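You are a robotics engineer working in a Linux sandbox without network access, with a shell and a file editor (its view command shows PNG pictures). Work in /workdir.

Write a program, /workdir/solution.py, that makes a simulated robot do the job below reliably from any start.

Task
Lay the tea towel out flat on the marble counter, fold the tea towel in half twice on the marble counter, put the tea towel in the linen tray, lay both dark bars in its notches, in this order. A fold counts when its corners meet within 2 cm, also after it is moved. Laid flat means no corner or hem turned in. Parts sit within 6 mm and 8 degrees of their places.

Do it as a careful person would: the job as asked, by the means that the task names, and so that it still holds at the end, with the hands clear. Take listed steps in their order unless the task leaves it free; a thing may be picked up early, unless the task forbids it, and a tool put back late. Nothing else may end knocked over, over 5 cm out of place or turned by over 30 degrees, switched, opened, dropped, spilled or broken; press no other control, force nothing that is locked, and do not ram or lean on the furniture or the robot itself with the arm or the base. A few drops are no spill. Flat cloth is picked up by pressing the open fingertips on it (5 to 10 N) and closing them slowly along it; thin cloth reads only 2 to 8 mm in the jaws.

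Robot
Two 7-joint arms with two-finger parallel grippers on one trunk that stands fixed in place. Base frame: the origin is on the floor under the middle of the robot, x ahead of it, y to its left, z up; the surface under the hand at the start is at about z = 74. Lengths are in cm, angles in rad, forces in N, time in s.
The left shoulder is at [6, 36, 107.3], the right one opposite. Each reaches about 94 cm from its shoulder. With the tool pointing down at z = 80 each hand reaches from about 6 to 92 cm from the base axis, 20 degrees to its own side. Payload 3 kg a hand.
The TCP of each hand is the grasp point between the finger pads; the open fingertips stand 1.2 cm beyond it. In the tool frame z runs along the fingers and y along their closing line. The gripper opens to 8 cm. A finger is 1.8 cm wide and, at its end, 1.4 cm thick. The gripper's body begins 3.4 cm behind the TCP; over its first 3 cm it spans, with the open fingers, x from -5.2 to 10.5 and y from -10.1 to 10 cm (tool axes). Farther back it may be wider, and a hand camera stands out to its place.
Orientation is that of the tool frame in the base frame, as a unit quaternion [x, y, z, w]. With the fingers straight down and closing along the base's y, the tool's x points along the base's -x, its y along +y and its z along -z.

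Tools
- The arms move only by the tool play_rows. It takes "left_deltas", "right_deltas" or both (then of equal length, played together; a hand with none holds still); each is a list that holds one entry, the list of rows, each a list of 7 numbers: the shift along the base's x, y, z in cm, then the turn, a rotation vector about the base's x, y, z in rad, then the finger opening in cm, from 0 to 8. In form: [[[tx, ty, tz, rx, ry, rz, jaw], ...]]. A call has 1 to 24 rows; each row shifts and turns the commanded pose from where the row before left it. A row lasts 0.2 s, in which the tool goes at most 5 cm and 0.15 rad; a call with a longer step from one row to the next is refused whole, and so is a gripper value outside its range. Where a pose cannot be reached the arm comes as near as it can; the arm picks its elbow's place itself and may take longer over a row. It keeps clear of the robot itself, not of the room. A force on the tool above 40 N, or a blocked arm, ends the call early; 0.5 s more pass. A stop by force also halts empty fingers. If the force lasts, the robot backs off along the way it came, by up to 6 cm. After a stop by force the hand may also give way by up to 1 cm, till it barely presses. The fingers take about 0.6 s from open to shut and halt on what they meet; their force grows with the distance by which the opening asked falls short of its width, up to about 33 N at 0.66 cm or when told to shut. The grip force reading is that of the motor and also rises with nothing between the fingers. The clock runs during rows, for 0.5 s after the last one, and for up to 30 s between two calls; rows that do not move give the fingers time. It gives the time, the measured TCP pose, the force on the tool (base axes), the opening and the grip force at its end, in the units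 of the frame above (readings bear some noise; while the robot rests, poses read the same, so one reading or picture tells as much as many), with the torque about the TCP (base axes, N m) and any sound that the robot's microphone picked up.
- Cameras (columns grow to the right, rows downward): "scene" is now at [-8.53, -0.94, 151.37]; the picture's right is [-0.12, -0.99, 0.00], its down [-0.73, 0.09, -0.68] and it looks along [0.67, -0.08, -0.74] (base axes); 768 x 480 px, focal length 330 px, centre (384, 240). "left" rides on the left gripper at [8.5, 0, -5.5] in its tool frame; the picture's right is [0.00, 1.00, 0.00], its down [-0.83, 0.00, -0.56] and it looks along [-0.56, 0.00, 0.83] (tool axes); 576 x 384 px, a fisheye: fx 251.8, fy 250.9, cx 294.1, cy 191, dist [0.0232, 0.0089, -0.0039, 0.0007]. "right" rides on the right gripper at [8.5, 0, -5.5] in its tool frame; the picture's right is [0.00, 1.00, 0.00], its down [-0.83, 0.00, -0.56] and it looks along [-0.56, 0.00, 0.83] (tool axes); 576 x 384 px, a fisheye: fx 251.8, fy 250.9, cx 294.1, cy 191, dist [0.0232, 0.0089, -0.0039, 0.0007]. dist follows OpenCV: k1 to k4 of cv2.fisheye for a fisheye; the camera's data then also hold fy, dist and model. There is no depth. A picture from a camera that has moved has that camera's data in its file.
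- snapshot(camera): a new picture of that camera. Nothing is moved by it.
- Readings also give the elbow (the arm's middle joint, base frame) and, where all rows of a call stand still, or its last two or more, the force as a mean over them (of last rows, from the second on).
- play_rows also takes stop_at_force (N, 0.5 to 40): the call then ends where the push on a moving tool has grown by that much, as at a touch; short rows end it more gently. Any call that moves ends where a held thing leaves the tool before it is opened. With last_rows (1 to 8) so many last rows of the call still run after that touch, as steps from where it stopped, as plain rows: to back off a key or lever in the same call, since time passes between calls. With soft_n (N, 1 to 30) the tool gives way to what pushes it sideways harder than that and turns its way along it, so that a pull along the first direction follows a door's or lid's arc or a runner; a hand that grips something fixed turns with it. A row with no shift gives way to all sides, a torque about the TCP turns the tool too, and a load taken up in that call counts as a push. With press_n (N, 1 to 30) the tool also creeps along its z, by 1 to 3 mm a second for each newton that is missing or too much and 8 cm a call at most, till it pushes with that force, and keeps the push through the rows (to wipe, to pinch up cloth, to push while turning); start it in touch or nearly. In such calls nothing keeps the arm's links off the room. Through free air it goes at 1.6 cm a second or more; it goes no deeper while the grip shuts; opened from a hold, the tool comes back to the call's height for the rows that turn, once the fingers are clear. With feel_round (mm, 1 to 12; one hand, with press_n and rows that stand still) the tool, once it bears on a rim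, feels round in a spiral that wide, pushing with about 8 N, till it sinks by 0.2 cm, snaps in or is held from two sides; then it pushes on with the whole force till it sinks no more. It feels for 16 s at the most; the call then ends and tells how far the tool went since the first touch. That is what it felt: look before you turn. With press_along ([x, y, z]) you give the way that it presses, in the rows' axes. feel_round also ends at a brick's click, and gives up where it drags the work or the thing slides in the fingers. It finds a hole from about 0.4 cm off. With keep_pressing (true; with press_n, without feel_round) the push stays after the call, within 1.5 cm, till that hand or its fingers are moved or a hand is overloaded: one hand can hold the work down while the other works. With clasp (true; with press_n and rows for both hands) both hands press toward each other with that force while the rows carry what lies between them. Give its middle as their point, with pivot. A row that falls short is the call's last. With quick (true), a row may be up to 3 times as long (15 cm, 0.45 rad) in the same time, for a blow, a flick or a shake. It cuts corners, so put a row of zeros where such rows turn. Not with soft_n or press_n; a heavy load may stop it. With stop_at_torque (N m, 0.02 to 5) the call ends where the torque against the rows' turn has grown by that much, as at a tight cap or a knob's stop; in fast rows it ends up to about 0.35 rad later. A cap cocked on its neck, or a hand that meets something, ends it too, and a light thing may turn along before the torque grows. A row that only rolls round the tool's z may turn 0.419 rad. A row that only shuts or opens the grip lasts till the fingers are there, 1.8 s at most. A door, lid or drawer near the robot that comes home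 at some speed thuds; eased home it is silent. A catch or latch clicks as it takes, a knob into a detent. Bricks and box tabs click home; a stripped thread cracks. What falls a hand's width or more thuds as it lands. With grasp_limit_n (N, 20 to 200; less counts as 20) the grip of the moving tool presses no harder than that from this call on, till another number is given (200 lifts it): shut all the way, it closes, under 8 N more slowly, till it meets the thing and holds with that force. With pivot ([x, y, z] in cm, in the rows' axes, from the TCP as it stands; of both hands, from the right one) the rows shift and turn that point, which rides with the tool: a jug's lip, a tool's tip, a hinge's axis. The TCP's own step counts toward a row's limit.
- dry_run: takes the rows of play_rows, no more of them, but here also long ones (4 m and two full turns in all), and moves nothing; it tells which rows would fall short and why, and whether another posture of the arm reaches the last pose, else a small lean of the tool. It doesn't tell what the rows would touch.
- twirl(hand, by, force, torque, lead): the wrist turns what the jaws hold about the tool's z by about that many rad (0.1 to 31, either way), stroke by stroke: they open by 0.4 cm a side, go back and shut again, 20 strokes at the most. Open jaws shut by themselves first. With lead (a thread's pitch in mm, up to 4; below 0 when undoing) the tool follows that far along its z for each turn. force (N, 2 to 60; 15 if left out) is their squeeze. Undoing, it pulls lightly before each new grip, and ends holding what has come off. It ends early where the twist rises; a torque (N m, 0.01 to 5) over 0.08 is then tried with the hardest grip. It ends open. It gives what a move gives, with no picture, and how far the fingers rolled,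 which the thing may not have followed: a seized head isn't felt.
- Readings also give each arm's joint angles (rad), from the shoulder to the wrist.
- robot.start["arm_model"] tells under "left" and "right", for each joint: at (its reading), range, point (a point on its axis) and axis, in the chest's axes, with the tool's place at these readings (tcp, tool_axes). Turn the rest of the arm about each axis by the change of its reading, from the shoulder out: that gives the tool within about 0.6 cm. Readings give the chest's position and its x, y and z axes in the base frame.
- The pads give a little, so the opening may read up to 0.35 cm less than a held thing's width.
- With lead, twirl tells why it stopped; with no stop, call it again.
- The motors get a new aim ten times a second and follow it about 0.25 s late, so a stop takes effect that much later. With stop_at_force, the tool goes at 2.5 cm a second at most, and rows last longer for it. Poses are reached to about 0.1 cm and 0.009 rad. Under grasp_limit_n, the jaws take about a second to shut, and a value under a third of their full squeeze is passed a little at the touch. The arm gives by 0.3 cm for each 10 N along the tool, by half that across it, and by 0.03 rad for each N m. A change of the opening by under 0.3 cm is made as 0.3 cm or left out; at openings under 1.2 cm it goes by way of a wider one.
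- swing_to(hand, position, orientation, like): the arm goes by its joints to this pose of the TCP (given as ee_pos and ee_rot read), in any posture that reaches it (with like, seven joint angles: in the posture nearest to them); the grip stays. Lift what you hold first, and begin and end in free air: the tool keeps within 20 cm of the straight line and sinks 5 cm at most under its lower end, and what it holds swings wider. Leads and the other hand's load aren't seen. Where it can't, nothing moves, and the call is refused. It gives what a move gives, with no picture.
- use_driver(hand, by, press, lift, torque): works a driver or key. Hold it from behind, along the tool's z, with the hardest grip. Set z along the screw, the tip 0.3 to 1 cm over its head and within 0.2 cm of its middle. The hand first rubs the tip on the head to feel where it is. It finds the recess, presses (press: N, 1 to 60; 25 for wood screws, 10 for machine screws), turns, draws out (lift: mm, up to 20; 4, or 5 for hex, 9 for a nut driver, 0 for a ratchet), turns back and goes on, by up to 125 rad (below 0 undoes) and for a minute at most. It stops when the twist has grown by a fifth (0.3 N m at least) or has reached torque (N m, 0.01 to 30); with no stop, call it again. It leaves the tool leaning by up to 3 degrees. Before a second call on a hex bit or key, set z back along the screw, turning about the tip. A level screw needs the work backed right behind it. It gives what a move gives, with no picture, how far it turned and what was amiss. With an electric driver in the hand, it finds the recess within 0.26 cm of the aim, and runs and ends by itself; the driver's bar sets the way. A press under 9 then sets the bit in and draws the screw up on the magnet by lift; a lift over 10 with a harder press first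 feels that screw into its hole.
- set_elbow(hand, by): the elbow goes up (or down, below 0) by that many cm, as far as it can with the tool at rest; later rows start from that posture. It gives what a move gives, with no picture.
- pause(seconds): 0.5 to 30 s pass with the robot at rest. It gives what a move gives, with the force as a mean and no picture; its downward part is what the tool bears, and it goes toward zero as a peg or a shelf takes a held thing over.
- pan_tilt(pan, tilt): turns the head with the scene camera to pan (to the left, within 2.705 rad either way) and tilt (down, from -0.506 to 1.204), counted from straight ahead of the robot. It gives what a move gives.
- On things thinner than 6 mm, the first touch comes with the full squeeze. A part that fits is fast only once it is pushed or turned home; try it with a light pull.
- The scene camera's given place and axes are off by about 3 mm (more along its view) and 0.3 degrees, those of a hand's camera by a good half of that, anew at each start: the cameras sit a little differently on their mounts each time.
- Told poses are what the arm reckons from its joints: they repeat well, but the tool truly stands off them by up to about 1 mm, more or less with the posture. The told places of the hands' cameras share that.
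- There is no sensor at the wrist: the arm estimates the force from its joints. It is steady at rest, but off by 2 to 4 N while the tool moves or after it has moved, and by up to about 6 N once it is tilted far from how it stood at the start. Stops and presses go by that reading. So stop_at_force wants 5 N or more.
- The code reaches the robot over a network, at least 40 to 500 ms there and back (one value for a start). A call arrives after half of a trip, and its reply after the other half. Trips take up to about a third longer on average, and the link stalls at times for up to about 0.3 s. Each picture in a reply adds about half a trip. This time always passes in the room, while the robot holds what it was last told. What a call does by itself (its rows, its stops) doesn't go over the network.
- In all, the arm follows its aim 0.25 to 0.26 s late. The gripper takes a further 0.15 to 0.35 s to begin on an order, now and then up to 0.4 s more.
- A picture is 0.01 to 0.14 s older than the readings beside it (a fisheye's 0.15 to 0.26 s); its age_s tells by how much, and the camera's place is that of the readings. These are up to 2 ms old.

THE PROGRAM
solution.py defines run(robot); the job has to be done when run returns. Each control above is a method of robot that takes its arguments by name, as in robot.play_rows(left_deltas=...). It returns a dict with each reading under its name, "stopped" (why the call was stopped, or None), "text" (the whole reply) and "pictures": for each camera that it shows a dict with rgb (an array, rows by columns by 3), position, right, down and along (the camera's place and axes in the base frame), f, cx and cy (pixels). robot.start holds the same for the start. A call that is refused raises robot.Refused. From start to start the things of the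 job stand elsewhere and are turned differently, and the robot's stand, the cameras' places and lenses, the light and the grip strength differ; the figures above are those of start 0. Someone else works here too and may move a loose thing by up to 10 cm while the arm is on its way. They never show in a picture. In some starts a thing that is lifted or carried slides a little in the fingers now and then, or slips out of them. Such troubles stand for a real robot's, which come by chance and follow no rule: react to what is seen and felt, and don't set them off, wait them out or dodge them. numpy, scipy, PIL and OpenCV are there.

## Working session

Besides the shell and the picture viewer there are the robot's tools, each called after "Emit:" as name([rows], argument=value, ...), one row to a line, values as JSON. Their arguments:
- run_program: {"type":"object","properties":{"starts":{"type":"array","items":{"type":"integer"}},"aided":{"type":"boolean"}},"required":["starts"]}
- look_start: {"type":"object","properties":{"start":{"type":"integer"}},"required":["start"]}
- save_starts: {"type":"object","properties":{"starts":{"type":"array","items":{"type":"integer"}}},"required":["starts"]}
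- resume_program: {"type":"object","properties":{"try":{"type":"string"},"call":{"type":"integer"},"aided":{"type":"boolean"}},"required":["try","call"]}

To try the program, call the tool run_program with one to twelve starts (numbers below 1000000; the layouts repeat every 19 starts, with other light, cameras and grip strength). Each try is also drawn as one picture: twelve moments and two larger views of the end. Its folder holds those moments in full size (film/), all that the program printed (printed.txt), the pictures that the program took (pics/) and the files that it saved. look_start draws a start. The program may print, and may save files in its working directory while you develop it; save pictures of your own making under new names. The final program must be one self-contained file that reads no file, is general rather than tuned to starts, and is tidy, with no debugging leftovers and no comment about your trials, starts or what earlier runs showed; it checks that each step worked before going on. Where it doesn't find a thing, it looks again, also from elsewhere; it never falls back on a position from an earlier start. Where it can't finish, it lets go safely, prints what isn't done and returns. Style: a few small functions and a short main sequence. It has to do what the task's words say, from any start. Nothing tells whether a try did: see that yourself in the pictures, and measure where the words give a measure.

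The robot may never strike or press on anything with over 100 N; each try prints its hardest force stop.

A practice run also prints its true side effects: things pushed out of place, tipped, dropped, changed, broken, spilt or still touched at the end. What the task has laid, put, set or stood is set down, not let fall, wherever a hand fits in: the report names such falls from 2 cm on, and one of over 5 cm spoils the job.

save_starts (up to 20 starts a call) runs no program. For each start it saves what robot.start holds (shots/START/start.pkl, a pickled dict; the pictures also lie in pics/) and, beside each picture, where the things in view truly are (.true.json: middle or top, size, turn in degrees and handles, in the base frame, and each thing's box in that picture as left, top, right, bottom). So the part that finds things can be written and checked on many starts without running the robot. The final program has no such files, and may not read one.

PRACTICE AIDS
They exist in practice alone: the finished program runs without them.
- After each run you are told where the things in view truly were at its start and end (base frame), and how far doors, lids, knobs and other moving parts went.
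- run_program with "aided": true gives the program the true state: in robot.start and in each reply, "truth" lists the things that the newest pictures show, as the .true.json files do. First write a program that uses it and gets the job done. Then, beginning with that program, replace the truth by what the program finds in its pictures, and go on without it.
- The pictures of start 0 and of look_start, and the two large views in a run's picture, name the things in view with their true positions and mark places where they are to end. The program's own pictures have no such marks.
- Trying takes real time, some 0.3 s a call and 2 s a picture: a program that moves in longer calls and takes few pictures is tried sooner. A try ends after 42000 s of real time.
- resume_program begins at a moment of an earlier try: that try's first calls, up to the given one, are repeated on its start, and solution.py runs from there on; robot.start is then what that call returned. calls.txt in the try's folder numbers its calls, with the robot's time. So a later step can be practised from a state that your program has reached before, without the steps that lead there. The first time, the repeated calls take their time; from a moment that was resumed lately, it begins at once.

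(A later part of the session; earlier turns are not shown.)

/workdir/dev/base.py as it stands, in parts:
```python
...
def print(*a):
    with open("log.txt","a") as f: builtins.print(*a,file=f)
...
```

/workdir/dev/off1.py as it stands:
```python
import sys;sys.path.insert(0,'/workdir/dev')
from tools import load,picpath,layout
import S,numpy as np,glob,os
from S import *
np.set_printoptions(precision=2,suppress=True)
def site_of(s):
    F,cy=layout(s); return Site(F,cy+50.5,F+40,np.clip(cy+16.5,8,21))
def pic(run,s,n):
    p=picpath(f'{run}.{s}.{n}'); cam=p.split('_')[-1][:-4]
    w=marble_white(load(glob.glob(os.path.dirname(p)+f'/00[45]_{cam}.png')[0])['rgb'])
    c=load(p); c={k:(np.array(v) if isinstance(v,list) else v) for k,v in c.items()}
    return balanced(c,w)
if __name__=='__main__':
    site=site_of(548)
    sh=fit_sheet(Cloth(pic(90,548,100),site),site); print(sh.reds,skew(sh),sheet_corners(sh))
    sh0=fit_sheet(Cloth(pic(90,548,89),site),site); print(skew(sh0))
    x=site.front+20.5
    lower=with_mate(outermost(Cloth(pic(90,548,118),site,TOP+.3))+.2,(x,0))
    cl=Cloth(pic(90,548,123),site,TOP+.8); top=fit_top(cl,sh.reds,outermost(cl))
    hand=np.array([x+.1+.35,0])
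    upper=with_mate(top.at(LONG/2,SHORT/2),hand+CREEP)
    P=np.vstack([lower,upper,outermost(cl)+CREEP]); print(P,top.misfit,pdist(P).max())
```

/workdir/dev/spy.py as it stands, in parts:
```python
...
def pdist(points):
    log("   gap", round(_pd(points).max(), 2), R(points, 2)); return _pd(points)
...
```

Emit:
run_program(starts=[583,584,585,586,587,588,589,590,591,592,593,596])

```text
start 583: the program ran to its end; ended at 463 s after 223 calls; force stops 0; side effects: none; picture: runs/098_start583/film.png
truly, at the start (base frame, cm): tea towel middle [67.9, 36.0, 76.0], its own corners [[52.7, 33.6, 74.1], [67.1, 29.3, 74.1], [78.0, 43.3, 74.1], [72.1, 41.9, 76.0]], 21% lying open; marble counter top [79.9, 1.0, 74.0], turned 90.0 degrees; linen tray top [78.5, -37.0, 74.8], turned -90.0 degrees; dark bar middle [55.4, -30.2, 74.8], turned -90.0 degrees; dark bar middle [60.0, -37.9, 74.8], turned -91.0 degrees; mailer leaflet middle [98.8, 4.7, 88.7], turned -95.0 degrees
truly, at the end (base frame, cm): tea towel middle [78.9, -37.1, 75.3], its own corners [[67.2, -29.3, 75.4], [68.3, -28.7, 75.5], [67.9, -28.5, 75.0], [68.1, -29.0, 75.7]], 25% lying open; marble counter top [79.9, 1.0, 74.0], turned 90.0 degrees; linen tray top [79.2, -37.0, 74.8], turned -90.0 degrees; dark bar middle [85.3, -37.0, 78.0], turned -90.0 degrees; dark bar middle [73.3, -36.9, 78.0], turned -90.0 degrees; linen tray middle [79.2, -37.0, 76.3], turned -90.0 degrees; hopper lid middle [85.5, -58.3, 74.7], turned -90.0 degrees; copper hopper middle [75.5, -62.8, 76.3], turned -90.0 degrees; wing nut middle [60.0, 57.5, 75.2], turned -120.0 degrees; grounds drawer middle [61.4, -62.8, 76.3], turned -90.0 degrees; thick washer middle [71.5, 58.5, 74.4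], turned -90.0 degrees; ring burr middle [84.5, -68.3, 75.1], turned -20.0 degrees; wing nut middle [64.5, 64.5, 75.2], turned -70.0 degrees; pusher block middle [79.0, 57.5, 75.8], turned -90.0 degrees; thick washer middle [72.5, 65.0, 74.4], turned -90.0 degrees; follower disc middle [83.0, 65.0, 75.8], turned -90.0 degrees
truly, parts that move: blue mailer left front ear turns from 90 (shut) to 0 (open) degrees: -0 at the start, -0 to -0 on the way, -0 at the end; blue mailer front wall turns from 90 (shut) to 0 (open) degrees: 0 at the start, 0 to 0 on the way, 0 at the end
The towel lies folded in the tray, under both bars.

start 584: the program ran to its end; ended at 352 s after 168 calls; force stops 0; side effects: none; picture: runs/098_start584/film.png
truly, at the start (base frame, cm): tea towel middle [61.7, 40.0, 75.9], its own corners [[45.5, 37.3, 74.1], [60.0, 33.6, 74.1], [71.1, 49.2, 74.1], [65.2, 47.1, 75.0]], 23% lying open; marble counter top [74.9, 6.0, 74.0], turned 90.0 degrees; linen tray top [73.5, -32.0, 74.8], turned -90.0 degrees; dark bar middle [50.5, -26.4, 74.8], turned -93.0 degrees; dark bar middle [54.5, -30.7, 74.8], turned -90.0 degrees; linen tray middle [73.5, -32.0, 76.3], turned -90.0 degrees; mailer leaflet middle [89.5, 16.8, 88.7], turned -84.0 degrees; wing nut middle [55.0, 62.5, 75.2], turned -120.0 degrees; pusher block middle [74.0, 62.5, 75.8], turned -90.0 degrees; thick washer middle [66.5, 63.5, 74.4], turned -90.0 degrees; grounds drawer middle [56.4, -57.8, 76.3], turned -90.0 degrees; copper hopper middle [70.5, -57.8, 76.3], turned -90.0 degrees
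truly, at the end (base frame, cm): tea towel middle [73.3, -33.0, 75.1], its own corners [[62.4, -24.2, 75.2], [62.5, -24.6, 75.1], [62.3, -24.3, 75.0], [63.8, -23.8, 76.3]], 27% lying open; marble counter top [74.9, 6.0, 74.0], turned 90.0 degrees; linen tray top [73.5, -32.0, 74.8], turned -90.0 degrees; dark bar middle [79.5, -32.1, 78.0], turned -90.0 degrees; dark bar middle [67.4, -32.0, 78.0], turned -90.0 degrees; linen tray middle [73.5, -32.0, 76.3], turned -90.0 degrees; hopper lid middle [80.5, -53.3, 74.7], turned -90.0 degrees; copper hopper middle [70.5, -57.8, 76.3], turned -90.0 degrees; grounds drawer middle [56.4, -57.8, 76.3], turned -90.0 degrees; wing nut middle [55.0, 62.5, 75.2], turned -120.0 degrees; thick washer middle [66.5, 63.5, 74.4], turned -90.0 degrees; ring burr middle [79.5, -63.3, 75.1], turned -20.0 degrees; wing nut middle [59.5, 69.5, 75.2], turned -70.0 degrees; pusher block middle [74.0, 62.5, 75.8], turned -90.0 degrees; thick washer middle [67.5, 70.0, 74.4], turned -90.0 degrees; follower disc middle [78.0, 70.0, 75.8], turned -90.0 degrees
truly, parts that move: blue mailer left inner wall turns from 90 (shut) to 0 (open) degrees: -0 at the start, -0 to -0 on the way, -0 at the end; blue mailer left wall top turns from 90 (shut) to 0 (open) degrees: -0 at the start, -0 to -0 on the way, -0 at the end; blue mailer left outer wall turns from 90 (shut) to 0 (open) degrees: -0 at the start, -0 to -0 on the way, -0 at the end; blue mailer left front ear turns from 90 (shut) to 0 (open) degrees: -0 at the start, -0 to -0 on the way, -0 at the end; blue mailer front wall turns from 90 (shut) to 0 (open) degrees: 0 at the start, 0 to 0 on the way, 0 at the end
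The towel lies folded in the tray, under both bars.

start 585: the program ran to its end; ended at 430 s after 211 calls; force stops 0; side effects: none; picture: runs/098_start585/film.png
truly, at the start (base frame, cm): tea towel middle [73.4, 42.6, 76.2], its own corners [[57.6, 40.1, 74.1], [70.2, 36.0, 74.1], [83.6, 50.1, 74.1], [77.6, 47.2, 78.1]], 21% lying open; marble counter top [79.9, 6.0, 74.0], turned 90.0 degrees; linen tray top [78.5, -32.0, 74.8], turned -90.0 degrees; dark bar middle [55.4, -19.7, 74.8], turned -96.0 degrees; dark bar middle [61.2, -32.0, 74.8], turned -91.0 degrees; linen tray middle [78.5, -32.0, 76.3], turned -90.0 degrees
truly, at the end (base frame, cm): tea towel middle [78.7, -33.0, 75.2], its own corners [[67.3, -24.4, 75.5], [68.3, -23.9, 75.1], [68.4, -23.9, 74.9], [68.9, -23.8, 76.0]], 26% lying open; marble counter top [79.9, 6.0, 74.0], turned 90.0 degrees; linen tray top [78.7, -32.0, 74.8], turned -90.0 degrees; dark bar middle [84.7, -32.0, 78.0], turned -90.0 degrees; dark bar middle [72.8, -32.0, 78.0], turned -90.0 degrees; linen tray middle [78.7, -32.0, 76.3], turned -90.0 degrees; hopper lid middle [85.5, -53.3, 74.7], turned -90.0 degrees; copper hopper middle [75.5, -57.8, 76.3], turned -90.0 degrees; grounds drawer middle [61.4, -57.8, 76.3], turned -90.0 degrees; wing nut middle [60.0, 62.5, 75.2], turned -120.0 degrees; thick washer middle [71.5, 63.5, 74.4], turned -90.0 degrees; ring burr middle [84.5, -63.3, 75.1], turned -20.0 degrees; wing nut middle [64.5, 69.5, 75.2], turned -70.0 degrees; pusher block middle [79.0, 62.5, 75.8], turned -90.0 degrees; thick washer middle [72.5, 70.0, 74.4], turned -90.0 degrees; mailer leaflet middle [96.9, 2.9, 88.7], turned -102.0 degrees
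truly, parts that move: blue mailer left inner wall turns from 90 (shut) to 0 (open) degrees: -0 at the start, -0 to -0 on the way, -0 at the end; blue mailer left outer wall turns from 90 (shut) to 0 (open) degrees: -0 at the start, -0 to -0 on the way, -0 at the end; blue mailer left front ear turns from 90 (shut) to 0 (open) degrees: -0 at the start, -0 to -0 on the way, -0 at the end; blue mailer front wall turns from 90 (shut) to 0 (open) degrees: 0 at the start, 0 to 0 on the way, 0 at the end; blue mailer right front ear turns from 90 (shut) to 0 (open) degrees: -0 at the start, -0 to -0 on the way, -0 at the end
The towel lies folded in the tray, under both bars.

start 586: the program ran to its end; ended at 420 s after 222 calls; force stops 1, the hardest at 40 N; side effects: none; picture: runs/098_start586/film.png
truly, at the start (base frame, cm): tea towel middle [75.2, 31.8, 76.0], its own corners [[59.0, 34.9, 74.1], [70.8, 25.8, 74.1], [86.5, 35.0, 74.1], [82.3, 37.4, 74.1]], 23% lying open; marble counter top [75.0, -4.0, 74.0], turned 90.0 degrees; linen tray top [73.5, -42.0, 74.8], turned -90.0 degrees; dark bar middle [48.3, -41.6, 74.8], turned -94.0 degrees; dark bar middle [54.2, -33.8, 74.8], turned -98.0 degrees; wing nut middle [55.0, 52.5, 75.2], turned -120.0 degrees; linen tray middle [73.5, -42.0, 76.3], turned -90.0 degrees; thick washer middle [66.5, 53.5, 74.4], turned -90.0 degrees; pusher block middle [74.0, 52.5, 75.8], turned -90.0 degrees
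truly, at the end (base frame, cm): tea towel middle [73.5, -43.4, 75.2], its own corners [[62.3, -34.7, 75.7], [63.3, -33.8, 75.1], [63.3, -33.8, 74.9], [63.9, -34.2, 76.1]], 26% lying open; marble counter top [75.0, -4.0, 74.0], turned 90.0 degrees; linen tray top [73.2, -41.9, 74.8], turned -89.0 degrees; dark bar middle [79.2, -41.7, 78.0], turned -89.0 degrees; dark bar middle [67.2, -42.1, 78.0], turned -89.0 degrees; linen tray middle [73.2, -41.9, 76.3], turned -89.0 degrees; hopper lid middle [80.5, -63.3, 74.7], turned -90.0 degrees; copper hopper middle [70.5, -67.8, 76.3], turned -90.0 degrees; wing nut middle [55.0, 52.5, 75.2], turned -120.0 degrees; grounds drawer middle [56.4, -67.8, 76.3], turned -90.0 degrees; thick washer middle [66.5, 53.5, 74.4], turned -90.0 degrees; wing nut middle [59.5, 59.5, 75.2], turned -70.0 degrees; ring burr middle [79.5, -73.3, 75.1], turned -20.0 degrees; pusher block middle [74.0, 52.5, 75.8], turned -90.0 degrees; thick washer middle [67.5, 60.0, 74.4], turned -90.0 degrees; mailer leaflet middle [89.1, -5.5, 88.7], turned -107.0 degrees
truly, parts that move: blue mailer left inner wall turns from 90 (shut) to 0 (open) degrees: -0 at the start, -0 to -0 on the way, -0 at the end; blue mailer left front ear turns from 90 (shut) to 0 (open) degrees: -0 at the start, -0 to -0 on the way, -0 at the end; blue mailer left outer wall turns from 90 (shut) to 0 (open) degrees: -0 at the start, -0 to -0 on the way, -0 at the end; blue mailer front wall turns from 90 (shut) to 0 (open) degrees: -0 at the start, -0 to -0 on the way, -0 at the end; blue mailer right front ear turns from 90 (shut) to 0 (open) degrees: -0 at the start, -0 to -0 on the way, -0 at the end; blue mailer right outer wall turns from 90 (shut) to 0 (open)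 degrees: -0 at the start, -0 to -0 on the way, -0 at the end; blue mailer right inner wall turns from 90 (shut) to 0 (open) degrees: -0 at the start, -0 to -0 on the way, -0 at the end
Laying a bar again: stopped in row 3 (right hand): the held thing left the tool
The towel lies folded in the tray, under both bars.

start 587: the program ran to its end; ended at 393 s after 192 calls; force stops 0; side effects: none; picture: runs/098_start587/film.png
truly, at the start (base frame, cm): tea towel middle [60.0, 28.2, 76.1], its own corners [[44.4, 31.5, 74.1], [56.0, 22.6, 74.1], [70.5, 32.5, 74.1], [65.5, 33.3, 78.6]], 22% lying open; marble counter top [69.9, -4.0, 74.0], turned 90.0 degrees; linen tray top [68.5, -42.0, 74.8], turned -90.0 degrees; dark bar middle [45.0, -40.8, 74.8], turned -95.0 degrees; dark bar middle [50.9, -41.1, 74.8], turned 92.0 degrees; linen tray middle [68.5, -42.0, 76.3], turned -90.0 degrees; mailer leaflet middle [86.6, 6.6, 88.7], turned -77.0 degrees; grounds drawer middle [51.4, -67.8, 76.3], turned -90.0 degrees; copper hopper middle [65.5, -67.8, 76.3], turned -90.0 degrees
truly, at the end (base frame, cm): tea towel middle [68.3, -44.2, 75.3], its own corners [[58.5, -34.2, 75.2], [59.5, -33.8, 75.1], [59.4, -33.7, 74.9], [59.8, -33.8, 76.3]], 25% lying open; marble counter top [69.9, -4.0, 74.0], turned 90.0 degrees; linen tray top [68.7, -42.0, 74.8], turned -90.0 degrees; dark bar middle [74.8, -41.9, 78.0], turned -90.0 degrees; dark bar middle [62.8, -42.1, 78.0], turned 90.0 degrees; linen tray middle [68.7, -42.0, 76.3], turned -90.0 degrees; hopper lid middle [75.5, -63.3, 74.7], turned -90.0 degrees; copper hopper middle [65.5, -67.8, 76.3], turned -90.0 degrees; wing nut middle [50.0, 52.5, 75.2], turned -120.0 degrees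; grounds drawer middle [51.4, -67.8, 76.3], turned -90.0 degrees; thick washer middle [61.5, 53.5, 74.4], turned -90.0 degrees; ring burr middle [74.5, -73.3, 75.1], turned -20.0 degrees; wing nut middle [54.5, 59.5, 75.2], turned -70.0 degrees; pusher block middle [69.0, 52.5, 75.8], turned -90.0 degrees; thick washer middle [62.5, 60.0, 74.4], turned -90.0 degrees; follower disc middle [73.0, 60.0, 75.8], turned -90.0 degrees
truly, parts that move: blue mailer left inner wall turns from 90 (shut) to 0 (open) degrees: -0 at the start, -0 to -0 on the way, -0 at the end; blue mailer left outer wall turns from 90 (shut) to 0 (open) degrees: -0 at the start, -0 to -0 on the way, -0 at the end; blue mailer left front ear turns from 90 (shut) to 0 (open) degrees: -0 at the start, -0 to -0 on the way, -0 at the end; blue mailer front wall turns from 90 (shut) to 0 (open) degrees: 0 at the start, 0 to 0 on the way, 0 at the end
The towel lies folded in the tray, under both bars.

start 588: the program ran to its end; ended at 359 s after 162 calls; force stops 0; side effects: none; picture: runs/098_start588/film.png
truly, at the start (base frame, cm): tea towel middle [65.3, 27.7, 76.3], its own corners [[49.5, 24.3, 74.1], [63.8, 21.2, 74.1], [73.7, 34.7, 74.1], [64.4, 26.8, 80.0]], 20% lying open; marble counter top [75.0, -4.0, 74.0], turned 90.0 degrees; linen tray top [73.5, -42.0, 74.8], turned -90.0 degrees; dark bar middle [49.6, -42.7, 74.8], turned -96.0 degrees; dark bar middle [55.5, -33.5, 74.8], turned -87.0 degrees; wing nut middle [55.0, 52.5, 75.2], turned -120.0 degrees; linen tray middle [73.5, -42.0, 76.3], turned -90.0 degrees; pusher block middle [74.0, 52.5, 75.8], turned -90.0 degrees; thick washer middle [66.5, 53.5, 74.4], turned -90.0 degrees
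truly, at the end (base frame, cm): tea towel middle [73.1, -42.9, 75.1], its own corners [[62.3, -34.1, 75.9], [62.8, -33.8, 75.2], [62.9, -33.7, 75.0], [62.9, -34.1, 76.1]], 26% lying open; marble counter top [75.0, -4.0, 74.0], turned 90.0 degrees; linen tray top [73.5, -42.0, 74.8], turned -90.0 degrees; dark bar middle [79.5, -42.1, 78.0], turned -90.0 degrees; dark bar middle [67.5, -42.0, 78.0], turned -90.0 degrees; linen tray middle [73.5, -42.0, 76.3], turned -90.0 degrees; hopper lid middle [80.5, -63.3, 74.7], turned -90.0 degrees; copper hopper middle [70.5, -67.8, 76.3], turned -90.0 degrees; wing nut middle [55.0, 52.5, 75.2], turned -120.0 degrees; grounds drawer middle [56.4, -67.8, 76.3], turned -90.0 degrees; thick washer middle [66.5, 53.5, 74.4], turned -90.0 degrees; ring burr middle [79.5, -73.3, 75.1], turned -20.0 degrees; wing nut middle [59.5, 59.5, 75.2], turned -70.0 degrees; pusher block middle [74.0, 52.5, 75.8], turned -90.0 degrees; thick washer middle [67.5, 60.0, 74.4], turned -90.0 degrees; follower disc middle [78.0, 60.0, 75.8], turned -90.0 degrees
truly, parts that move: blue mailer front wall turns from 90 (shut) to 0 (open) degrees: 0 at the start, 0 to 0 on the way, 0 at the end; blue mailer right front ear turns from 90 (shut) to 0 (open) degrees: -0 at the start, -0 to -0 on the way, -0 at the end
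The towel lies folded in the tray, under both bars.

start 589: the program ran to its end; ended at 351 s after 180 calls; force stops 0; side effects: none; picture: runs/098_start589/film.png
truly, at the start (base frame, cm): tea towel middle [66.6, 24.0, 76.1], its own corners [[51.0, 19.4, 74.1], [65.8, 16.9, 74.1], [74.7, 32.6, 74.1], [68.4, 25.5, 81.4]], 22% lying open; marble counter top [75.0, -9.0, 74.0], turned 90.0 degrees; linen tray top [73.5, -47.0, 74.8], turned -90.0 degrees; dark bar middle [51.5, -42.7, 74.8], turned -93.0 degrees; dark bar middle [56.5, -46.5, 74.8], turned -92.0 degrees; linen tray middle [73.5, -47.0, 76.3], turned -90.0 degrees; wing nut middle [55.0, 47.5, 75.2], turned -120.0 degrees
truly, at the end (base frame, cm): tea towel middle [73.7, -47.6, 75.1], its own corners [[62.8, -38.7, 75.4], [63.6, -38.1, 75.5], [63.2, -38.1, 74.9], [64.3, -38.4, 75.9]], 26% lying open; marble counter top [75.0, -9.0, 74.0], turned 90.0 degrees; linen tray top [73.5, -47.0, 74.8], turned -90.0 degrees; dark bar middle [79.5, -46.8, 78.0], turned -90.0 degrees; dark bar middle [67.6, -46.9, 78.0], turned -90.0 degrees; linen tray middle [73.5, -47.0, 76.3], turned -90.0 degrees; hopper lid middle [80.5, -68.3, 74.7], turned -90.0 degrees; copper hopper middle [70.5, -72.8, 76.3], turned -90.0 degrees; wing nut middle [55.0, 47.5, 75.2], turned -120.0 degrees; grounds drawer middle [56.4, -72.8, 76.3], turned -90.0 degrees; thick washer middle [66.5, 48.5, 74.4], turned -90.0 degrees; wing nut middle [59.5, 54.5, 75.2], turned -70.0 degrees; ring burr middle [79.5, -78.3, 75.1], turned -20.0 degrees; pusher block middle [74.0, 47.5, 75.8], turned -90.0 degrees; thick washer middle [67.5, 55.0, 74.4], turned -90.0 degrees; mailer leaflet middle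 [93.9, -11.1, 88.7], turned -78.0 degrees
truly, parts that move: blue mailer left inner wall turns from 90 (shut) to 0 (open) degrees: -0 at the start, -0 to -0 on the way, -0 at the end; blue mailer left front ear turns from 90 (shut) to 0 (open) degrees: -0 at the start, -0 to -0 on the way, -0 at the end; blue mailer front wall turns from 90 (shut) to 0 (open) degrees: 0 at the start, 0 to 0 on the way, 0 at the end
The towel lies folded in the tray, under both bars.

start 590: the program ran to its end; ended at 390 s after 191 calls; force stops 0; side effects: none; picture: runs/098_start590/film.png
truly, at the start (base frame, cm): tea towel middle [62.6, 39.8, 76.1], its own corners [[47.0, 38.2, 74.1], [60.8, 33.1, 74.1], [70.7, 48.0, 74.1], [62.8, 39.2, 79.0]], 21% lying open; marble counter top [64.9, 1.0, 74.0], turned 90.0 degrees; linen tray top [63.5, -37.0, 74.8], turned -90.0 degrees; dark bar middle [41.1, -30.3, 74.8], turned -88.0 degrees; dark bar middle [45.9, -35.5, 74.8], turned -91.0 degrees; linen tray middle [63.5, -37.0, 76.3], turned -90.0 degrees; mailer leaflet middle [78.6, 12.9, 88.7], turned -93.0 degrees; pusher block middle [64.0, 57.5, 75.8], turned -90.0 degrees; thick washer middle [56.5, 58.5, 74.4], turned -90.0 degrees; hopper lid middle [70.5, -58.3, 74.7], turned -90.0 degrees; wing nut middle [45.0, 57.5, 75.2], turned -120.0 degrees; copper hopper middle [60.5, -62.8, 76.3], turned -90.0 degrees
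truly, at the end (base frame, cm): tea towel middle [63.4, -38.1, 75.2], its own corners [[52.8, -29.3, 75.8], [53.2, -29.2, 74.9], [53.2, -29.2, 75.1], [53.0, -29.1, 75.8]], 25% lying open; marble counter top [64.9, 1.0, 74.0], turned 90.0 degrees; linen tray top [63.8, -37.0, 74.8], turned -90.0 degrees; dark bar middle [69.9, -37.4, 78.0], turned -90.0 degrees; dark bar middle [57.9, -37.2, 78.0], turned -90.0 degrees; linen tray middle [63.8, -37.0, 76.3], turned -90.0 degrees; hopper lid middle [70.5, -58.3, 74.7], turned -90.0 degrees; copper hopper middle [60.5, -62.8, 76.3], turned -90.0 degrees; wing nut middle [45.0, 57.5, 75.2], turned -120.0 degrees; grounds drawer middle [46.4, -62.8, 76.3], turned -90.0 degrees; thick washer middle [56.5, 58.5, 74.4], turned -90.0 degrees; ring burr middle [69.5, -68.3, 75.1], turned -20.0 degrees; wing nut middle [49.5, 64.5, 75.2], turned -70.0 degrees; pusher block middle [64.0, 57.5, 75.8], turned -90.0 degrees; thick washer middle [57.5, 65.0, 74.4], turned -90.0 degrees; follower disc middle [68.0, 65.0, 75.8], turned -90.0 degrees
truly, parts that move: blue mailer left inner wall turns from 90 (shut) to 0 (open) degrees: -0 at the start, -0 to -0 on the way, -0 at the end; blue mailer left outer wall turns from 90 (shut) to 0 (open) degrees: -0 at the start, -0 to -0 on the way, -0 at the end; blue mailer left front ear turns from 90 (shut) to 0 (open) degrees: -0 at the start, -0 to -0 on the way, -0 at the end; blue mailer front wall turns from 90 (shut) to 0 (open) degrees: 0 at the start, 0 to 0 on the way, 0 at the end
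The towel lies folded in the tray, under both bars.

start 591: the program ran to its end; ended at 382 s after 162 calls; force stops 0; side effects: none; picture: runs/098_start591/film.png
truly, at the start (base frame, cm): tea towel middle [63.0, 27.7, 75.9], its own corners [[47.1, 24.6, 74.1], [60.1, 20.2, 74.1], [71.7, 35.6, 74.1], [67.3, 35.7, 74.7]], 21% lying open; marble counter top [70.0, -4.0, 74.0], turned 90.0 degrees; linen tray top [68.5, -42.0, 74.8], turned -90.0 degrees; dark bar middle [45.6, -32.1, 74.8], turned -95.0 degrees; dark bar middle [50.4, -37.3, 74.8], turned -91.0 degrees; mailer leaflet middle [86.4, -1.4, 88.7], turned -93.0 degrees; linen tray middle [68.5, -42.0, 76.3], turned -90.0 degrees
truly, at the end (base frame, cm): tea towel middle [68.6, -43.2, 75.5], its own corners [[57.5, -34.5, 75.7], [57.8, -34.5, 75.1], [57.9, -33.9, 74.9], [59.1, -34.3, 76.0]], 25% lying open; marble counter top [70.0, -4.0, 74.0], turned 90.0 degrees; linen tray top [68.5, -42.0, 74.8], turned -90.0 degrees; dark bar middle [74.6, -41.9, 78.0], turned -90.0 degrees; dark bar middle [62.6, -42.0, 78.0], turned -90.0 degrees; linen tray middle [68.5, -42.0, 76.3], turned -90.0 degrees; hopper lid middle [75.5, -63.3, 74.7], turned -90.0 degrees; copper hopper middle [65.5, -67.8, 76.3], turned -90.0 degrees; wing nut middle [50.0, 52.5, 75.2], turned -120.0 degrees; grounds drawer middle [51.4, -67.8, 76.3], turned -90.0 degrees; thick washer middle [61.5, 53.5, 74.4], turned -90.0 degrees; wing nut middle [54.5, 59.5, 75.2], turned -70.0 degrees; ring burr middle [74.5, -73.3, 75.1], turned -20.0 degrees; pusher block middle [69.0, 52.5, 75.8], turned -90.0 degrees; thick washer middle [62.5, 60.0, 74.4], turned -90.0 degrees; follower disc middle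 [73.0, 60.0, 75.8], turned -90.0 degrees
truly, parts that move: blue mailer left front ear turns from 90 (shut) to 0 (open) degrees: -0 at the start, -0 to -0 on the way, -0 at the end; blue mailer front wall turns from 90 (shut) to 0 (open) degrees: 0 at the start, 0 to 0 on the way, 0 at the end; blue mailer right front ear turns from 90 (shut) to 0 (open) degrees: -0 at the start, -0 to -0 on the way, -0 at the end; blue mailer right outer wall turns from 90 (shut) to 0 (open) degrees: -0 at the start, -0 to -0 on the way, -0 at the end; blue mailer right inner wall turns from 90 (shut) to 0 (open) degrees: -0 at the start, -0 to -0 on the way, -0 at the end
The towel lies folded in the tray, under both bars.

start 592: the program ran to its end; ended at 418 s after 197 calls; force stops 0; side effects: none; picture: runs/098_start592/film.png
truly, at the start (base frame, cm): tea towel middle [62.3, 28.4, 76.2], its own corners [[47.6, 22.1, 74.1], [62.6, 21.6, 74.1], [68.8, 38.5, 74.1], [63.6, 25.6, 79.7]], 22% lying open; marble counter top [70.0, -9.0, 74.0], turned 90.0 degrees; linen tray top [68.5, -47.0, 74.8], turned -90.0 degrees; dark bar middle [43.6, -43.6, 74.8], turned -92.0 degrees; dark bar middle [49.4, -45.6, 74.8], turned -79.0 degrees; linen tray middle [68.5, -47.0, 76.3], turned -90.0 degrees; mailer leaflet middle [87.4, -3.2, 88.7], turned -86.0 degrees; pusher block middle [69.0, 47.5, 75.8], turned -90.0 degrees; wing nut middle [50.0, 47.5, 75.2], turned -120.0 degrees; thick washer middle [61.5, 48.5, 74.4], turned -90.0 degrees
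truly, at the end (base frame, cm): tea towel middle [68.3, -47.8, 75.2], its own corners [[58.3, -38.7, 75.8], [57.4, -38.6, 74.9], [57.4, -38.8, 75.1], [58.6, -38.6, 75.4]], 26% lying open; marble counter top [70.0, -9.0, 74.0], turned 90.0 degrees; linen tray top [68.5, -47.0, 74.8], turned -90.0 degrees; dark bar middle [74.5, -47.0, 78.0], turned -90.0 degrees; dark bar middle [62.4, -47.1, 78.0], turned -90.0 degrees; linen tray middle [68.5, -47.0, 76.3], turned -90.0 degrees; hopper lid middle [75.5, -68.3, 74.7], turned -90.0 degrees; copper hopper middle [65.5, -72.8, 76.3], turned -90.0 degrees; wing nut middle [50.0, 47.5, 75.2], turned -120.0 degrees; grounds drawer middle [51.4, -72.8, 76.3], turned -90.0 degrees; thick washer middle [61.5, 48.5, 74.4], turned -90.0 degrees; wing nut middle [54.5, 54.5, 75.2], turned -70.0 degrees; ring burr middle [74.5, -78.3, 75.1], turned -20.0 degrees; pusher block middle [69.0, 47.5, 75.8], turned -90.0 degrees; thick washer middle [62.5, 55.0, 74.4], turned -90.0 degrees; follower disc middle [73.0, 55.0, 75.8], turned -90.0 degrees
The towel lies folded in the tray, under both bars.

start 593: the program ran to its end; ended at 397 s after 188 calls; force stops 1, the hardest at 40 N; side effects: none; picture: runs/098_start593/film.png
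truly, at the start (base frame, cm): tea towel middle [65.4, 37.1, 75.9], its own corners [[49.2, 35.3, 74.1], [64.2, 30.4, 74.1], [74.0, 45.8, 74.1], [70.2, 41.0, 75.1]], 23% lying open; marble counter top [70.0, -4.0, 74.0], turned 90.0 degrees; linen tray top [68.5, -42.0, 74.8], turned -90.0 degrees; dark bar middle [46.2, -42.7, 74.8], turned -90.0 degrees; dark bar middle [51.3, -41.4, 74.8], turned -88.0 degrees; pusher block middle [69.0, 52.5, 75.8], turned -90.0 degrees; thick washer middle [61.5, 53.5, 74.4], turned -90.0 degrees; mailer leaflet middle [87.5, -2.2, 88.7], turned -99.0 degrees; wing nut middle [50.0, 52.5, 75.2], turned -120.0 degrees; linen tray middle [68.5, -42.0, 76.3], turned -90.0 degrees; thick washer middle [62.5, 60.0, 74.4], turned -90.0 degrees; wing nut middle [54.5, 59.5, 75.2], turned -70.0 degrees; follower disc middle [73.0, 60.0, 75.8], turned -90.0 degrees
truly, at the end (base frame, cm): tea towel middle [67.9, -43.5, 75.2], its own corners [[57.4, -34.1, 75.7], [58.2, -33.4, 75.1], [58.4, -33.4, 74.9], [58.9, -33.9, 76.0]], 26% lying open; marble counter top [70.0, -4.0, 74.0], turned 90.0 degrees; linen tray top [68.5, -42.0, 74.8], turned -90.0 degrees; dark bar middle [74.5, -42.1, 78.0], turned -90.0 degrees; dark bar middle [62.5, -42.1, 78.0], turned -90.0 degrees; linen tray middle [68.5, -42.0, 76.3], turned -90.0 degrees; hopper lid middle [75.5, -63.3, 74.7], turned -90.0 degrees; copper hopper middle [65.5, -67.8, 76.3], turned -90.0 degrees; wing nut middle [50.0, 52.5, 75.2], turned -120.0 degrees; grounds drawer middle [51.4, -67.8, 76.3], turned -90.0 degrees; thick washer middle [61.5, 53.5, 74.4], turned -90.0 degrees; wing nut middle [54.5, 59.5, 75.2], turned -70.0 degrees; ring burr middle [74.5, -73.3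, 75.1], turned -20.0 degrees; pusher block middle [69.0, 52.5, 75.8], turned -90.0 degrees; thick washer middle [62.5, 60.0, 74.4], turned -90.0 degrees; follower disc middle [73.0, 60.0, 75.8], turned -90.0 degrees
truly, parts that move: blue mailer left front ear turns from 90 (shut) to 0 (open) degrees: -0 at the start, -0 to -0 on the way, -0 at the end; blue mailer front wall turns from 90 (shut) to 0 (open) degrees: 0 at the start, 0 to 0 on the way, 0 at the end; blue mailer right front ear turns from 90 (shut) to 0 (open) degrees: -0 at the start, -0 to -0 on the way, -0 at the end
Laying a bar again: something is in the fingers' way
The towel lies folded in the tray, under both bars.

start 596: the program ran to its end; ended at 419 s after 187 calls; force stops 0; side effects: none; picture: runs/098_start596/film.png
truly, at the start (base frame, cm): tea towel middle [57.1, 19.9, 76.0], its own corners [[41.4, 24.2, 74.1], [53.5, 14.0, 74.1], [69.8, 21.6, 74.1], [62.9, 31.0, 74.1]], 24% lying open; marble counter top [60.0, -14.0, 74.0], turned 90.0 degrees; linen tray top [58.5, -52.0, 74.8], turned -90.0 degrees; dark bar middle [34.4, -50.7, 74.8], turned -100.0 degrees; dark bar middle [40.2, -51.5, 74.8], turned -90.0 degrees; linen tray middle [58.5, -52.0, 76.3], turned -90.0 degrees; hopper lid middle [65.5, -73.3, 74.7], turned -90.0 degrees; copper hopper middle [55.5, -77.8, 76.3], turned -90.0 degrees; mailer leaflet middle [78.5, -10.1, 88.7], turned -98.0 degrees; grounds drawer middle [41.4, -77.8, 76.3], turned -90.0 degrees
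truly, at the end (base frame, cm): tea towel middle [57.4, -52.8, 75.2], its own corners [[47.2, -43.2, 75.3], [48.2, -42.6, 75.0], [48.2, -43.0, 74.9], [48.4, -43.0, 76.0]], 26% lying open; marble counter top [60.0, -14.0, 74.0], turned 90.0 degrees; linen tray top [58.6, -52.0, 74.8], turned -90.0 degrees; dark bar middle [64.7, -52.0, 78.0], turned -90.0 degrees; dark bar middle [52.7, -52.0, 78.0], turned -90.0 degrees; linen tray middle [58.6, -52.0, 76.3], turned -90.0 degrees; hopper lid middle [65.5, -73.3, 74.7], turned -90.0 degrees; copper hopper middle [55.5, -77.8, 76.3], turned -90.0 degrees; wing nut middle [40.0, 42.5, 75.2], turned -120.0 degrees; grounds drawer middle [41.4, -77.8, 76.3], turned -90.0 degrees; thick washer middle [51.5, 43.5, 74.4], turned -90.0 degrees; wing nut middle [44.5, 49.5, 75.2], turned -70.0 degrees; pusher block middle [59.0, 42.5, 75.8], turned -90.0 degrees; thick washer middle [52.5, 50.0, 74.4], turned -90.0 degrees; ring burr middle [64.5, -83.3, 75.1], turned -20.0 degrees; follower disc middle [63.0, 50.0, 75.8], turned -90.0 degrees
truly, parts that move: blue mailer left front ear turns from 90 (shut) to 0 (open) degrees: -0 at the start, -0 to -0 on the way, -0 at the end; blue mailer front wall turns from 90 (shut) to 0 (open) degrees: 0 at the start, 0 to 0 on the way, 0 at the end
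The towel lies folded in the tray, under both bars.
```

```bash
cd /workdir; for d in runs/098_*; do mkdir -p keep/$(basename $d); cp -r $d/pics keep/$(basename $d)/; done; cat > dev/m98.py <<'E'
import numpy as np
from scipy.spatial.distance import pdist
D={583:([[67.2,-29.3,75.4],[68.3,-28.7,75.5],[67.9,-28.5,75.0],[68.1,-29.0,75.7]],(79.2,-37,0),[(85.3,-37),(73.3,-36.9)]),
584:([[62.4,-24.2,75.2],[62.5,-24.6,75.1],[62.3,-24.3,75.0],[63.8,-23.8,76.3]],(73.5,-32,0),[(79.5,-32.1),(67.4,-32)]),
585:([[67.3,-24.4,75.5],[68.3,-23.9,75.1],[68.4,-23.9,74.9],[68.9,-23.8,76.0]],(78.7,-32,0),[(84.7,-32),(72.8,-32)]),
586:([[62.3,-34.7,75.7],[63.3,-33.8,75.1],[63.3,-33.8,74.9],[63.9,-34.2,76.1]],(73.2,-41.9,1),[(79.2,-41.7),(67.2,-42.1)]),
587:([[58.5,-34.2,75.2],[59.5,-33.8,75.1],[59.4,-33.7,74.9],[59.8,-33.8,76.3]],(68.7,-42,0),[(74.8,-41.9),(62.8,-42.1)]),
588:([[62.3,-34.1,75.9],[62.8,-33.8,75.2],[62.9,-33.7,75.0],[62.9,-34.1,76.1]],(73.5,-42,0),[(79.5,-42.1),(67.5,-42)]),
589:([[62.8,-38.7,75.4],[63.6,-38.1,75.5],[63.2,-38.1,74.9],[64.3,-38.4,75.9]],(73.5,-47,0),[(79.5,-46.8),(67.6,-46.9)]),
590:([[52.8,-29.3,75.8],[53.2,-29.2,74.9],[53.2,-29.2,75.1],[53.0,-29.1,75.8]],(63.8,-37,0),[(69.9,-37.4),(57.9,-37.2)]),
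591:([[57.5,-34.5,75.7],[57.8,-34.5,75.1],[57.9,-33.9,74.9],[59.1,-34.3,76.0]],(68.5,-42,0),[(74.6,-41.9),(62.6,-42)]),
592:([[58.3,-38.7,75.8],[57.4,-38.6,74.9],[57.4,-38.8,75.1],[58.6,-38.6,75.4]],(68.5,-47,0),[(74.5,-47),(62.4,-47.1)]),
593:([[57.4,-34.1,75.7],[58.2,-33.4,75.1],[58.4,-33.4,74.9],[58.9,-33.9,76.0]],(68.5,-42,0),[(74.5,-42.1),(62.5,-42.1)]),
596:([[47.2,-43.2,75.3],[48.2,-42.6,75.0],[48.2,-43.0,74.9],[48.4,-43.0,76.0]],(58.6,-52,0),[(64.7,-52),(52.7,-52)])}
for s,(c,t,b) in D.items():
    c=np.array(c); a=np.radians(t[2]); n=np.array(t[:2])+np.outer([6,-6],[np.cos(a),np.sin(a)])
    print(s,'2D %.2f 3D %.2f'%(pdist(c[:,:2]).max(),pdist(c).max()),'bars',np.linalg.norm(n-b,axis=1).round(2))
E
python dev/m98.py; python dev/off8.py 98 583 584 585 586 587 588 589 590 591 592 593 596 2>&1 | cut -c1-230
```

```text
583 2D 1.25 3D 1.26 bars [0.1  0.14]
584 2D 1.58 3D 2.05 bars [0.1 0.1]
585 2D 1.71 3D 1.78 bars [0.  0.1]
586 2D 1.68 3D 1.72 bars [0.1 0.1]
587 2D 1.36 3D 1.75 bars [0.14 0.14]
588 2D 0.72 3D 1.17 bars [0.1 0. ]
589 2D 1.53 3D 1.61 bars [0.2  0.14]
590 2D 0.41 3D 0.99 bars [0.41 0.22]
591 2D 1.61 3D 1.68 bars [0.14 0.1 ]
592 2D 1.22 3D 1.30 bars [0.   0.14]
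593 2D 1.51 3D 1.54 bars [0.1 0.1]
596 2D 1.22 3D 1.40 bars [0.1 0.1]
== 583
72 U 0.66 (1, 0) skew -1.48 lack 3.38 [-0.5  0.  -0.1  0.6] [45.6 34.5 44.9 34.6] 0.15
83 U 0.63 (1, 0) skew -1.01 lack 2.91 [-0.1 -0.  -0.1  0.4] [45.6 34.5 45.1 34.4] 0.15
94 U 0.73 (1, 0) skew 1.59 lack 0.31 [-0.2  0.1 -0.3  0.3] [44.9 34.4 44.3 34.5] 0.14
    swing 117 misfit 0.050 gap 1.29 [[0.0, 0.0], [-0.2, 0.0], [0.5, -0.5], [-0.5, -0.5], [0.6, -1.1]]
== 584
79 U 0.80 (1, 0) skew -1.61 lack 3.51 [-1.  -0.3 -0.   0.6] [45.1 35.2 44.7 35.5] 0.21
90 U 1.00 (1, 0) skew 1.94 lack -0.04 [-0.  -0.4  0.1  0.7] [44.4 34.3 44.  34.7] 0.21
    swing 114 misfit 0.057 gap 2.12 [[0.0, 0.0], [1.0, 0.0], [-0.5, 0.2], [1.7, 0.2], [-0.3, -0.5]]
== 585
71 U 0.63 (1, 0) skew -1.13 lack 3.03 [-0.  -0.  -0.4  0.4] [45.8 35.4 45.1 34.6] 0.16
82 U 0.60 (1, 0) skew 2.05 lack -0.15 [-0.1 -0.4 -0.4  0.2] [44.9 35.4 44.5 34.7] 0.16
93 U 1.02 (1, 0) skew 1.09 lack 0.81 [-0.1 -0.1 -0.5 -0.1] [45.9 35.2 44.  35.3] 0.18
104 U 0.68 (1, 0) skew 1.27 lack 0.63 [-0.1 -0.1 -0.5 -0.1] [45.6 35.2 44.9 35. ] 0.18
    swing 127 misfit 0.047 gap 1.52 [[0.0, 0.0], [-0.6, 0.0], [-0.0, -0.1], [-0.4, -0.1], [0.3, -1.3]]
== 586
71 U 0.76 (1, 0) skew -1.62 lack 3.52 [-0.3 -0.1 -0.4  0.5] [46.3 35.1 44.9 35. ] 0.2
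82 U 0.76 (1, 0) skew 1.99 lack -0.09 [-0.3 -0.7 -0.4  0.4] [45.8 35.3 44.3 35. ] 0.2
    swing 107 misfit 0.045 gap 1.49 [[0.0, 0.0], [0.6, 0.0], [0.2, -0.2], [0.6, -0.2], [0.4, -1.5]]
== 587
79 U 2.78 (1, 0) skew -1.55 lack 3.45 [-1.2 -0.7 -0.2  0.4] [42.2 35.8 45.5 36.4] 0.45
97 U 0.63 (1, 0) skew -1.08 lack 2.98 [-0.6 -0.5 -0.1  0.2] [45.2 35.6 45.6 35.7] 0.17
108 U 0.48 (1, 0) skew 1.50 lack 0.40 [-0.7 -0.7 -0.   0.4] [45.  35.3 44.5 35.7] 0.13
    swing 131 misfit 0.046 gap 1.49 [[0.0, 0.0], [0.2, 0.0], [0.1, -0.3], [0.3, -0.3], [0.3, -1.5]]
== 588
73 U 0.70 (1, 0) skew -1.00 lack 2.90 [-0.  -0.2 -0.3  0.3] [46.  34.8 45.9 35.3] 0.18
84 U 0.62 (1, 0) skew 1.63 lack 0.27 [-0.  -0.3 -0.3  0.2] [45.4 34.5 45.1 35.2] 0.16
    swing 107 misfit 0.057 gap 1.47 [[0.0, 0.0], [1.4, 0.0], [0.3, -0.6], [1.3, -0.6], [0.4, -0.7]]
== 589
69 U 0.91 (1, 0) skew -1.29 lack 3.19 [-0.1  0.1 -0.2  0.3] [45.9 35.1 45.1 34.1] 0.15
80 U 0.95 (1, 0) skew 1.58 lack 0.32 [-0.3 -0.1 -0.1  0.6] [44.7 34.  44.5 34.3] 0.14
    swing 103 misfit 0.050 gap 1.38 [[0.0, 0.0], [0.6, 0.0], [0.6, 0.5], [0.2, 0.5], [0.6, -0.9]]
== 590
54 x 116 U 0.85 (1, 1) skew 0.09 lack -0.09 [ 0.2  0.1 -0.2 -0.7] [45.4 35.3 45.3 35.5] 0.2
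== 591
74 U 0.91 (1, 0) skew -1.69 lack 3.59 [-0.2  0.6 -0.4  0.3] [45.6 34.7 45.4 35.2] 0.21
85 U 0.79 (1, 0) skew 1.56 lack 0.34 [-0.1  0.4 -0.4  0.3] [44.8 34.2 44.9 34.7] 0.18
    swing 109 misfit 0.056 gap 1.41 [[0.0, 0.0], [0.2, 0.0], [0.3, 0.7], [0.1, 0.7], [0.3, -0.7]]
== 592
55 x 109 U 0.53 (1, 1) skew -0.60 lack 0.60 [-0.4 -0.4 -0.7 -0.4] [46.  36.4 45.9 35.6] 0.14
120 U 0.69 (1, 1) skew 0.28 lack -0.28 [-0.5 -0.3 -0.8 -0.5] [46.  36.2 46.1 35.8] 0.18
    swing 142 misfit 0.042 gap 1.61 [[0.0, 0.0], [0.1, 0.0], [-0.6, -1.4], [0.9, -1.4], [-0.1, -1.1]]
    swing 148 misfit 0.041 gap 1.02 [[0.0, 0.0], [0.1, 0.0], [-0.5, 0.4], [0.6, 0.4], [-0.3, -0.1]]
== 593
71 U 0.72 (1, 0) skew -1.03 lack 2.93 [-0.2 -0.1 -0.1  0.2] [46.  34.8 45.  34.8] 0.19
82 U 0.74 (1, 0) skew 1.74 lack 0.16 [-0.2 -0.2  0.1  0.4] [45.4 34.4 44.5 34.7] 0.19
    swing 106 misfit 0.047 gap 1.64 [[0.0, 0.0], [0.6, 0.0], [0.3, 0.5], [0.6, 0.5], [0.2, -1.1]]
== 596
80 U 1.13 (1, 0) skew -1.70 lack 3.60 [-0.2  0.1 -0.6  0.1] [45.2 34.9 46.1 35.1] 0.18
100 U 0.77 (1, 0) skew -1.14 lack 3.04 [-0.2  0.1 -0.2  0.2] [45.3 34.7 45.8 35. ] 0.14
111 U 1.01 (1, 0) skew 1.58 lack 0.32 [-0.2  0.1 -0.2  0.4] [44.  34.  45.3 34.9] 0.21
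    swing 134 misfit 0.046 gap 1.19 [[0.0, 0.0], [1.1, 0.0], [0.2, 0.1], [1.1, 0.1], [0.4, -0.9]]
```

View /workdir/runs/098_start586/film.png

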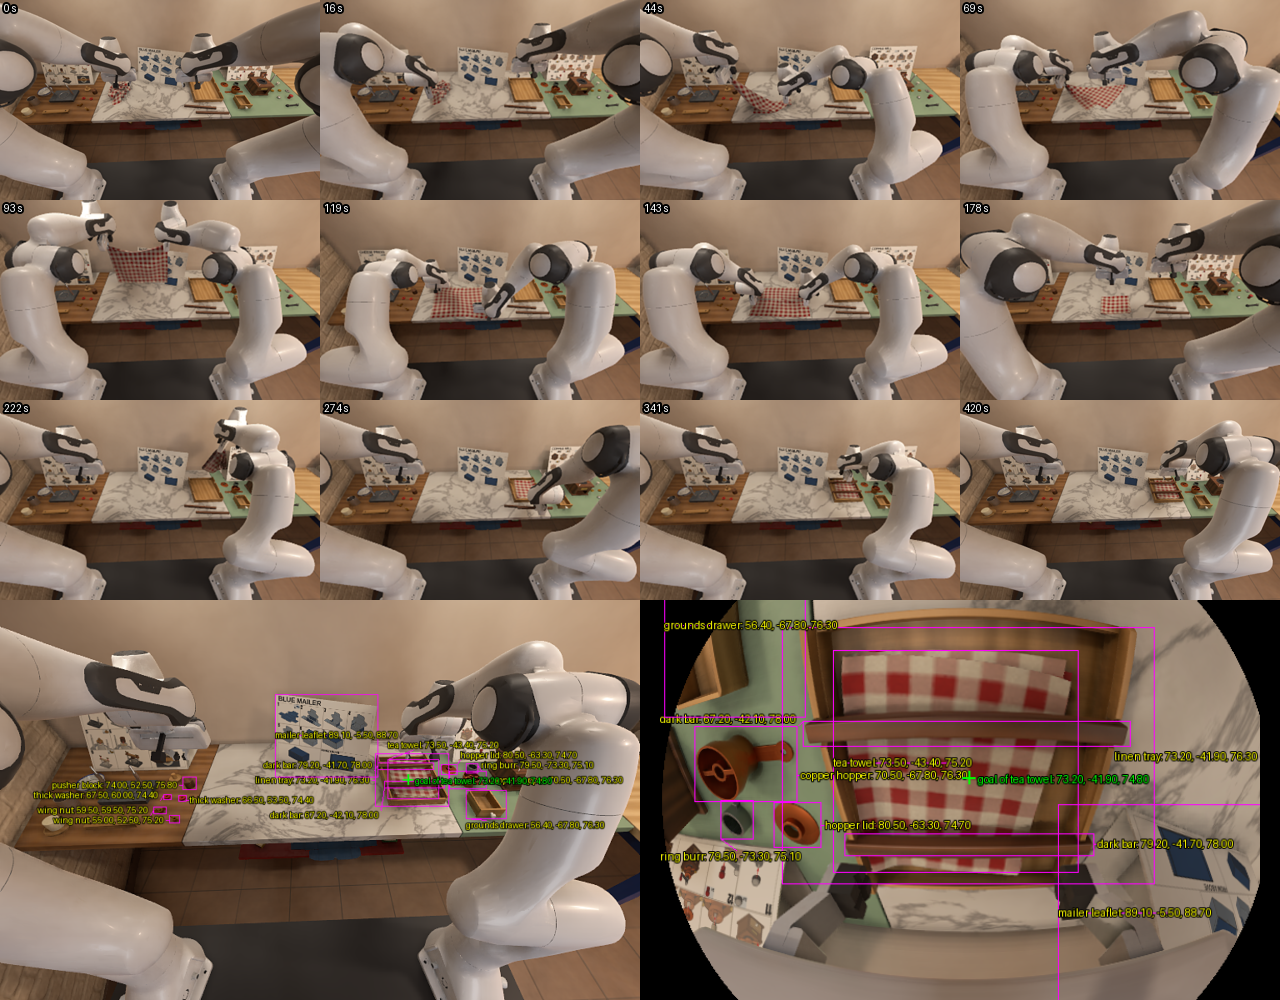

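```bash
cd /workdir && cat dev/swq.py; cat dev/off8.py; grep -l "peek tray" runs/*/log.txt | cut -c6-8 | uniq -c;  grep -l "peek swing" runs/*/log.txt | cut -c6-8 | uniq -c
```

```text
import sys,glob,re,numpy as np
sp=lambda T,n=3:np.linalg.norm((T[:,None]-T)[...,:n],axis=2).max()
for run in sys.argv[1:]:
  for d in sorted(glob.glob(f'runs/{int(run):03d}_start*')):
    print(d[5:]); t=''; hm={}; sk=''; ft=''
    for l in open(d+'/log.txt'):
        w=l.split()
        if l[0].isdigit() and w[1]!='[0]': t=w[1]
        if l.startswith('**'): print('  ',t,l.strip()[:150])
        if l.startswith('   fit_sheet'): sk='U %s skew %s'%(w[2],w[4])
        if l.startswith('   flat'): S=np.array(eval(w[1]))
        if l.startswith('   hem_middle'): hm[int(w[1])]=eval(w[2])
        if l.startswith('   fit_top'): print('        fit',w[1],end='')
        if l.startswith('   gap'): print(' GAP',w[1])
        if l.startswith('   peek'):
            P=np.array(eval(w[2]))
            if w[1]=='strip': print('  ',t,sk,'aim L %+.2f R %+.2f'%(hm[1][0]-S[2:,0].mean(),hm[-1][0]-S[:2,0].mean()),' L',(P[3]-P[2]).round(1)[:2],'R',(P[0]-P[1]).round(1)[:2]); continue
            print('     %-6s split %+.1f,%+.1f mid %+.1f,%+.1f low %+.1f,%+.1f z %s  %.1f/%.1f'%(w[1],*(P[2]-P[3])[:2],*(P[2:].mean(0)-P[:2].mean(0))[:2],*(P[0]-P[1])[:2],(P[:,2]-74).round(1),sp(P,2),sp(P)),end='\n' if w[1]=='tray' else '')
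import sys;sys.path.insert(0,'/workdir/dev')
from off1 import *
import json
run=int(sys.argv[1])
for s in map(int,sys.argv[2:]):
  site=site_of(s); print('==',s); k=0
  for p in sorted(glob.glob(f'keep/{run:03d}_start{s}/pics/*t.json'),key=lambda p:int(os.path.basename(p).split('_')[0])):
    n=int(os.path.basename(p).split('_')[0]); c=json.load(open(p)); P=c['position']
    if 'left' in p and abs(P[2]-112.5)<1 and n>20:
        cl=Cloth(pic(run,s,n),site); k=0
        try:
            sh=fit_sheet(cl,site)
            if sh.misfit<.14: print(n,'U %.2f'%unevenness(cl,sh,site.front+.5,0),sh.reds,'skew %.2f lack %.2f'%(skew(sh),lacking_skew(sh)),np.round(8.49-np.linalg.norm(sheet_corners(sh)-sheet_corners(sh,6),axis=1),1),np.round(sides(sheet_corners(sh)),1),round(sh.flaw,2),flush=True)
            else: print(n,'-')
        except Trouble: print(n,'x',end=' ')
    if 'right' in p and abs(P[2]-102.5)<.6 and abs(P[1]-site.lane+36)<2.5:
        x=site.front+20.5
        if k==0: lower=with_mate(outermost(Cloth(pic(run,s,n),site,TOP+.3))+.2,(x,0)); shift=np.array([.1,-.9])
        else:
            cl=Cloth(pic(run,s,n),site,TOP+.8); top=fit_top(cl,sh.reds,outermost(cl))
            upper=with_mate(top.at(LONG/2,SHORT/2),np.array([x+shift[0]-.35,0])+CREEP)
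            Q=np.vstack([lower,upper,outermost(cl)+CREEP]); miss=lower.mean(0)-upper.mean(0); shift=shift+np.clip(.85*miss,-1.5,1.5)
            print('    swing',n,'misfit %.3f gap %.2f'%(top.misfit,pdist(Q).max()),np.round(Q-lower[0],1).tolist())
        k+=1
      9 082
     11 083
     11 084
     11 086
     10 088
     11 082
     11 083
     11 084
     11 086
     11 088
     12 089
      2 096
```

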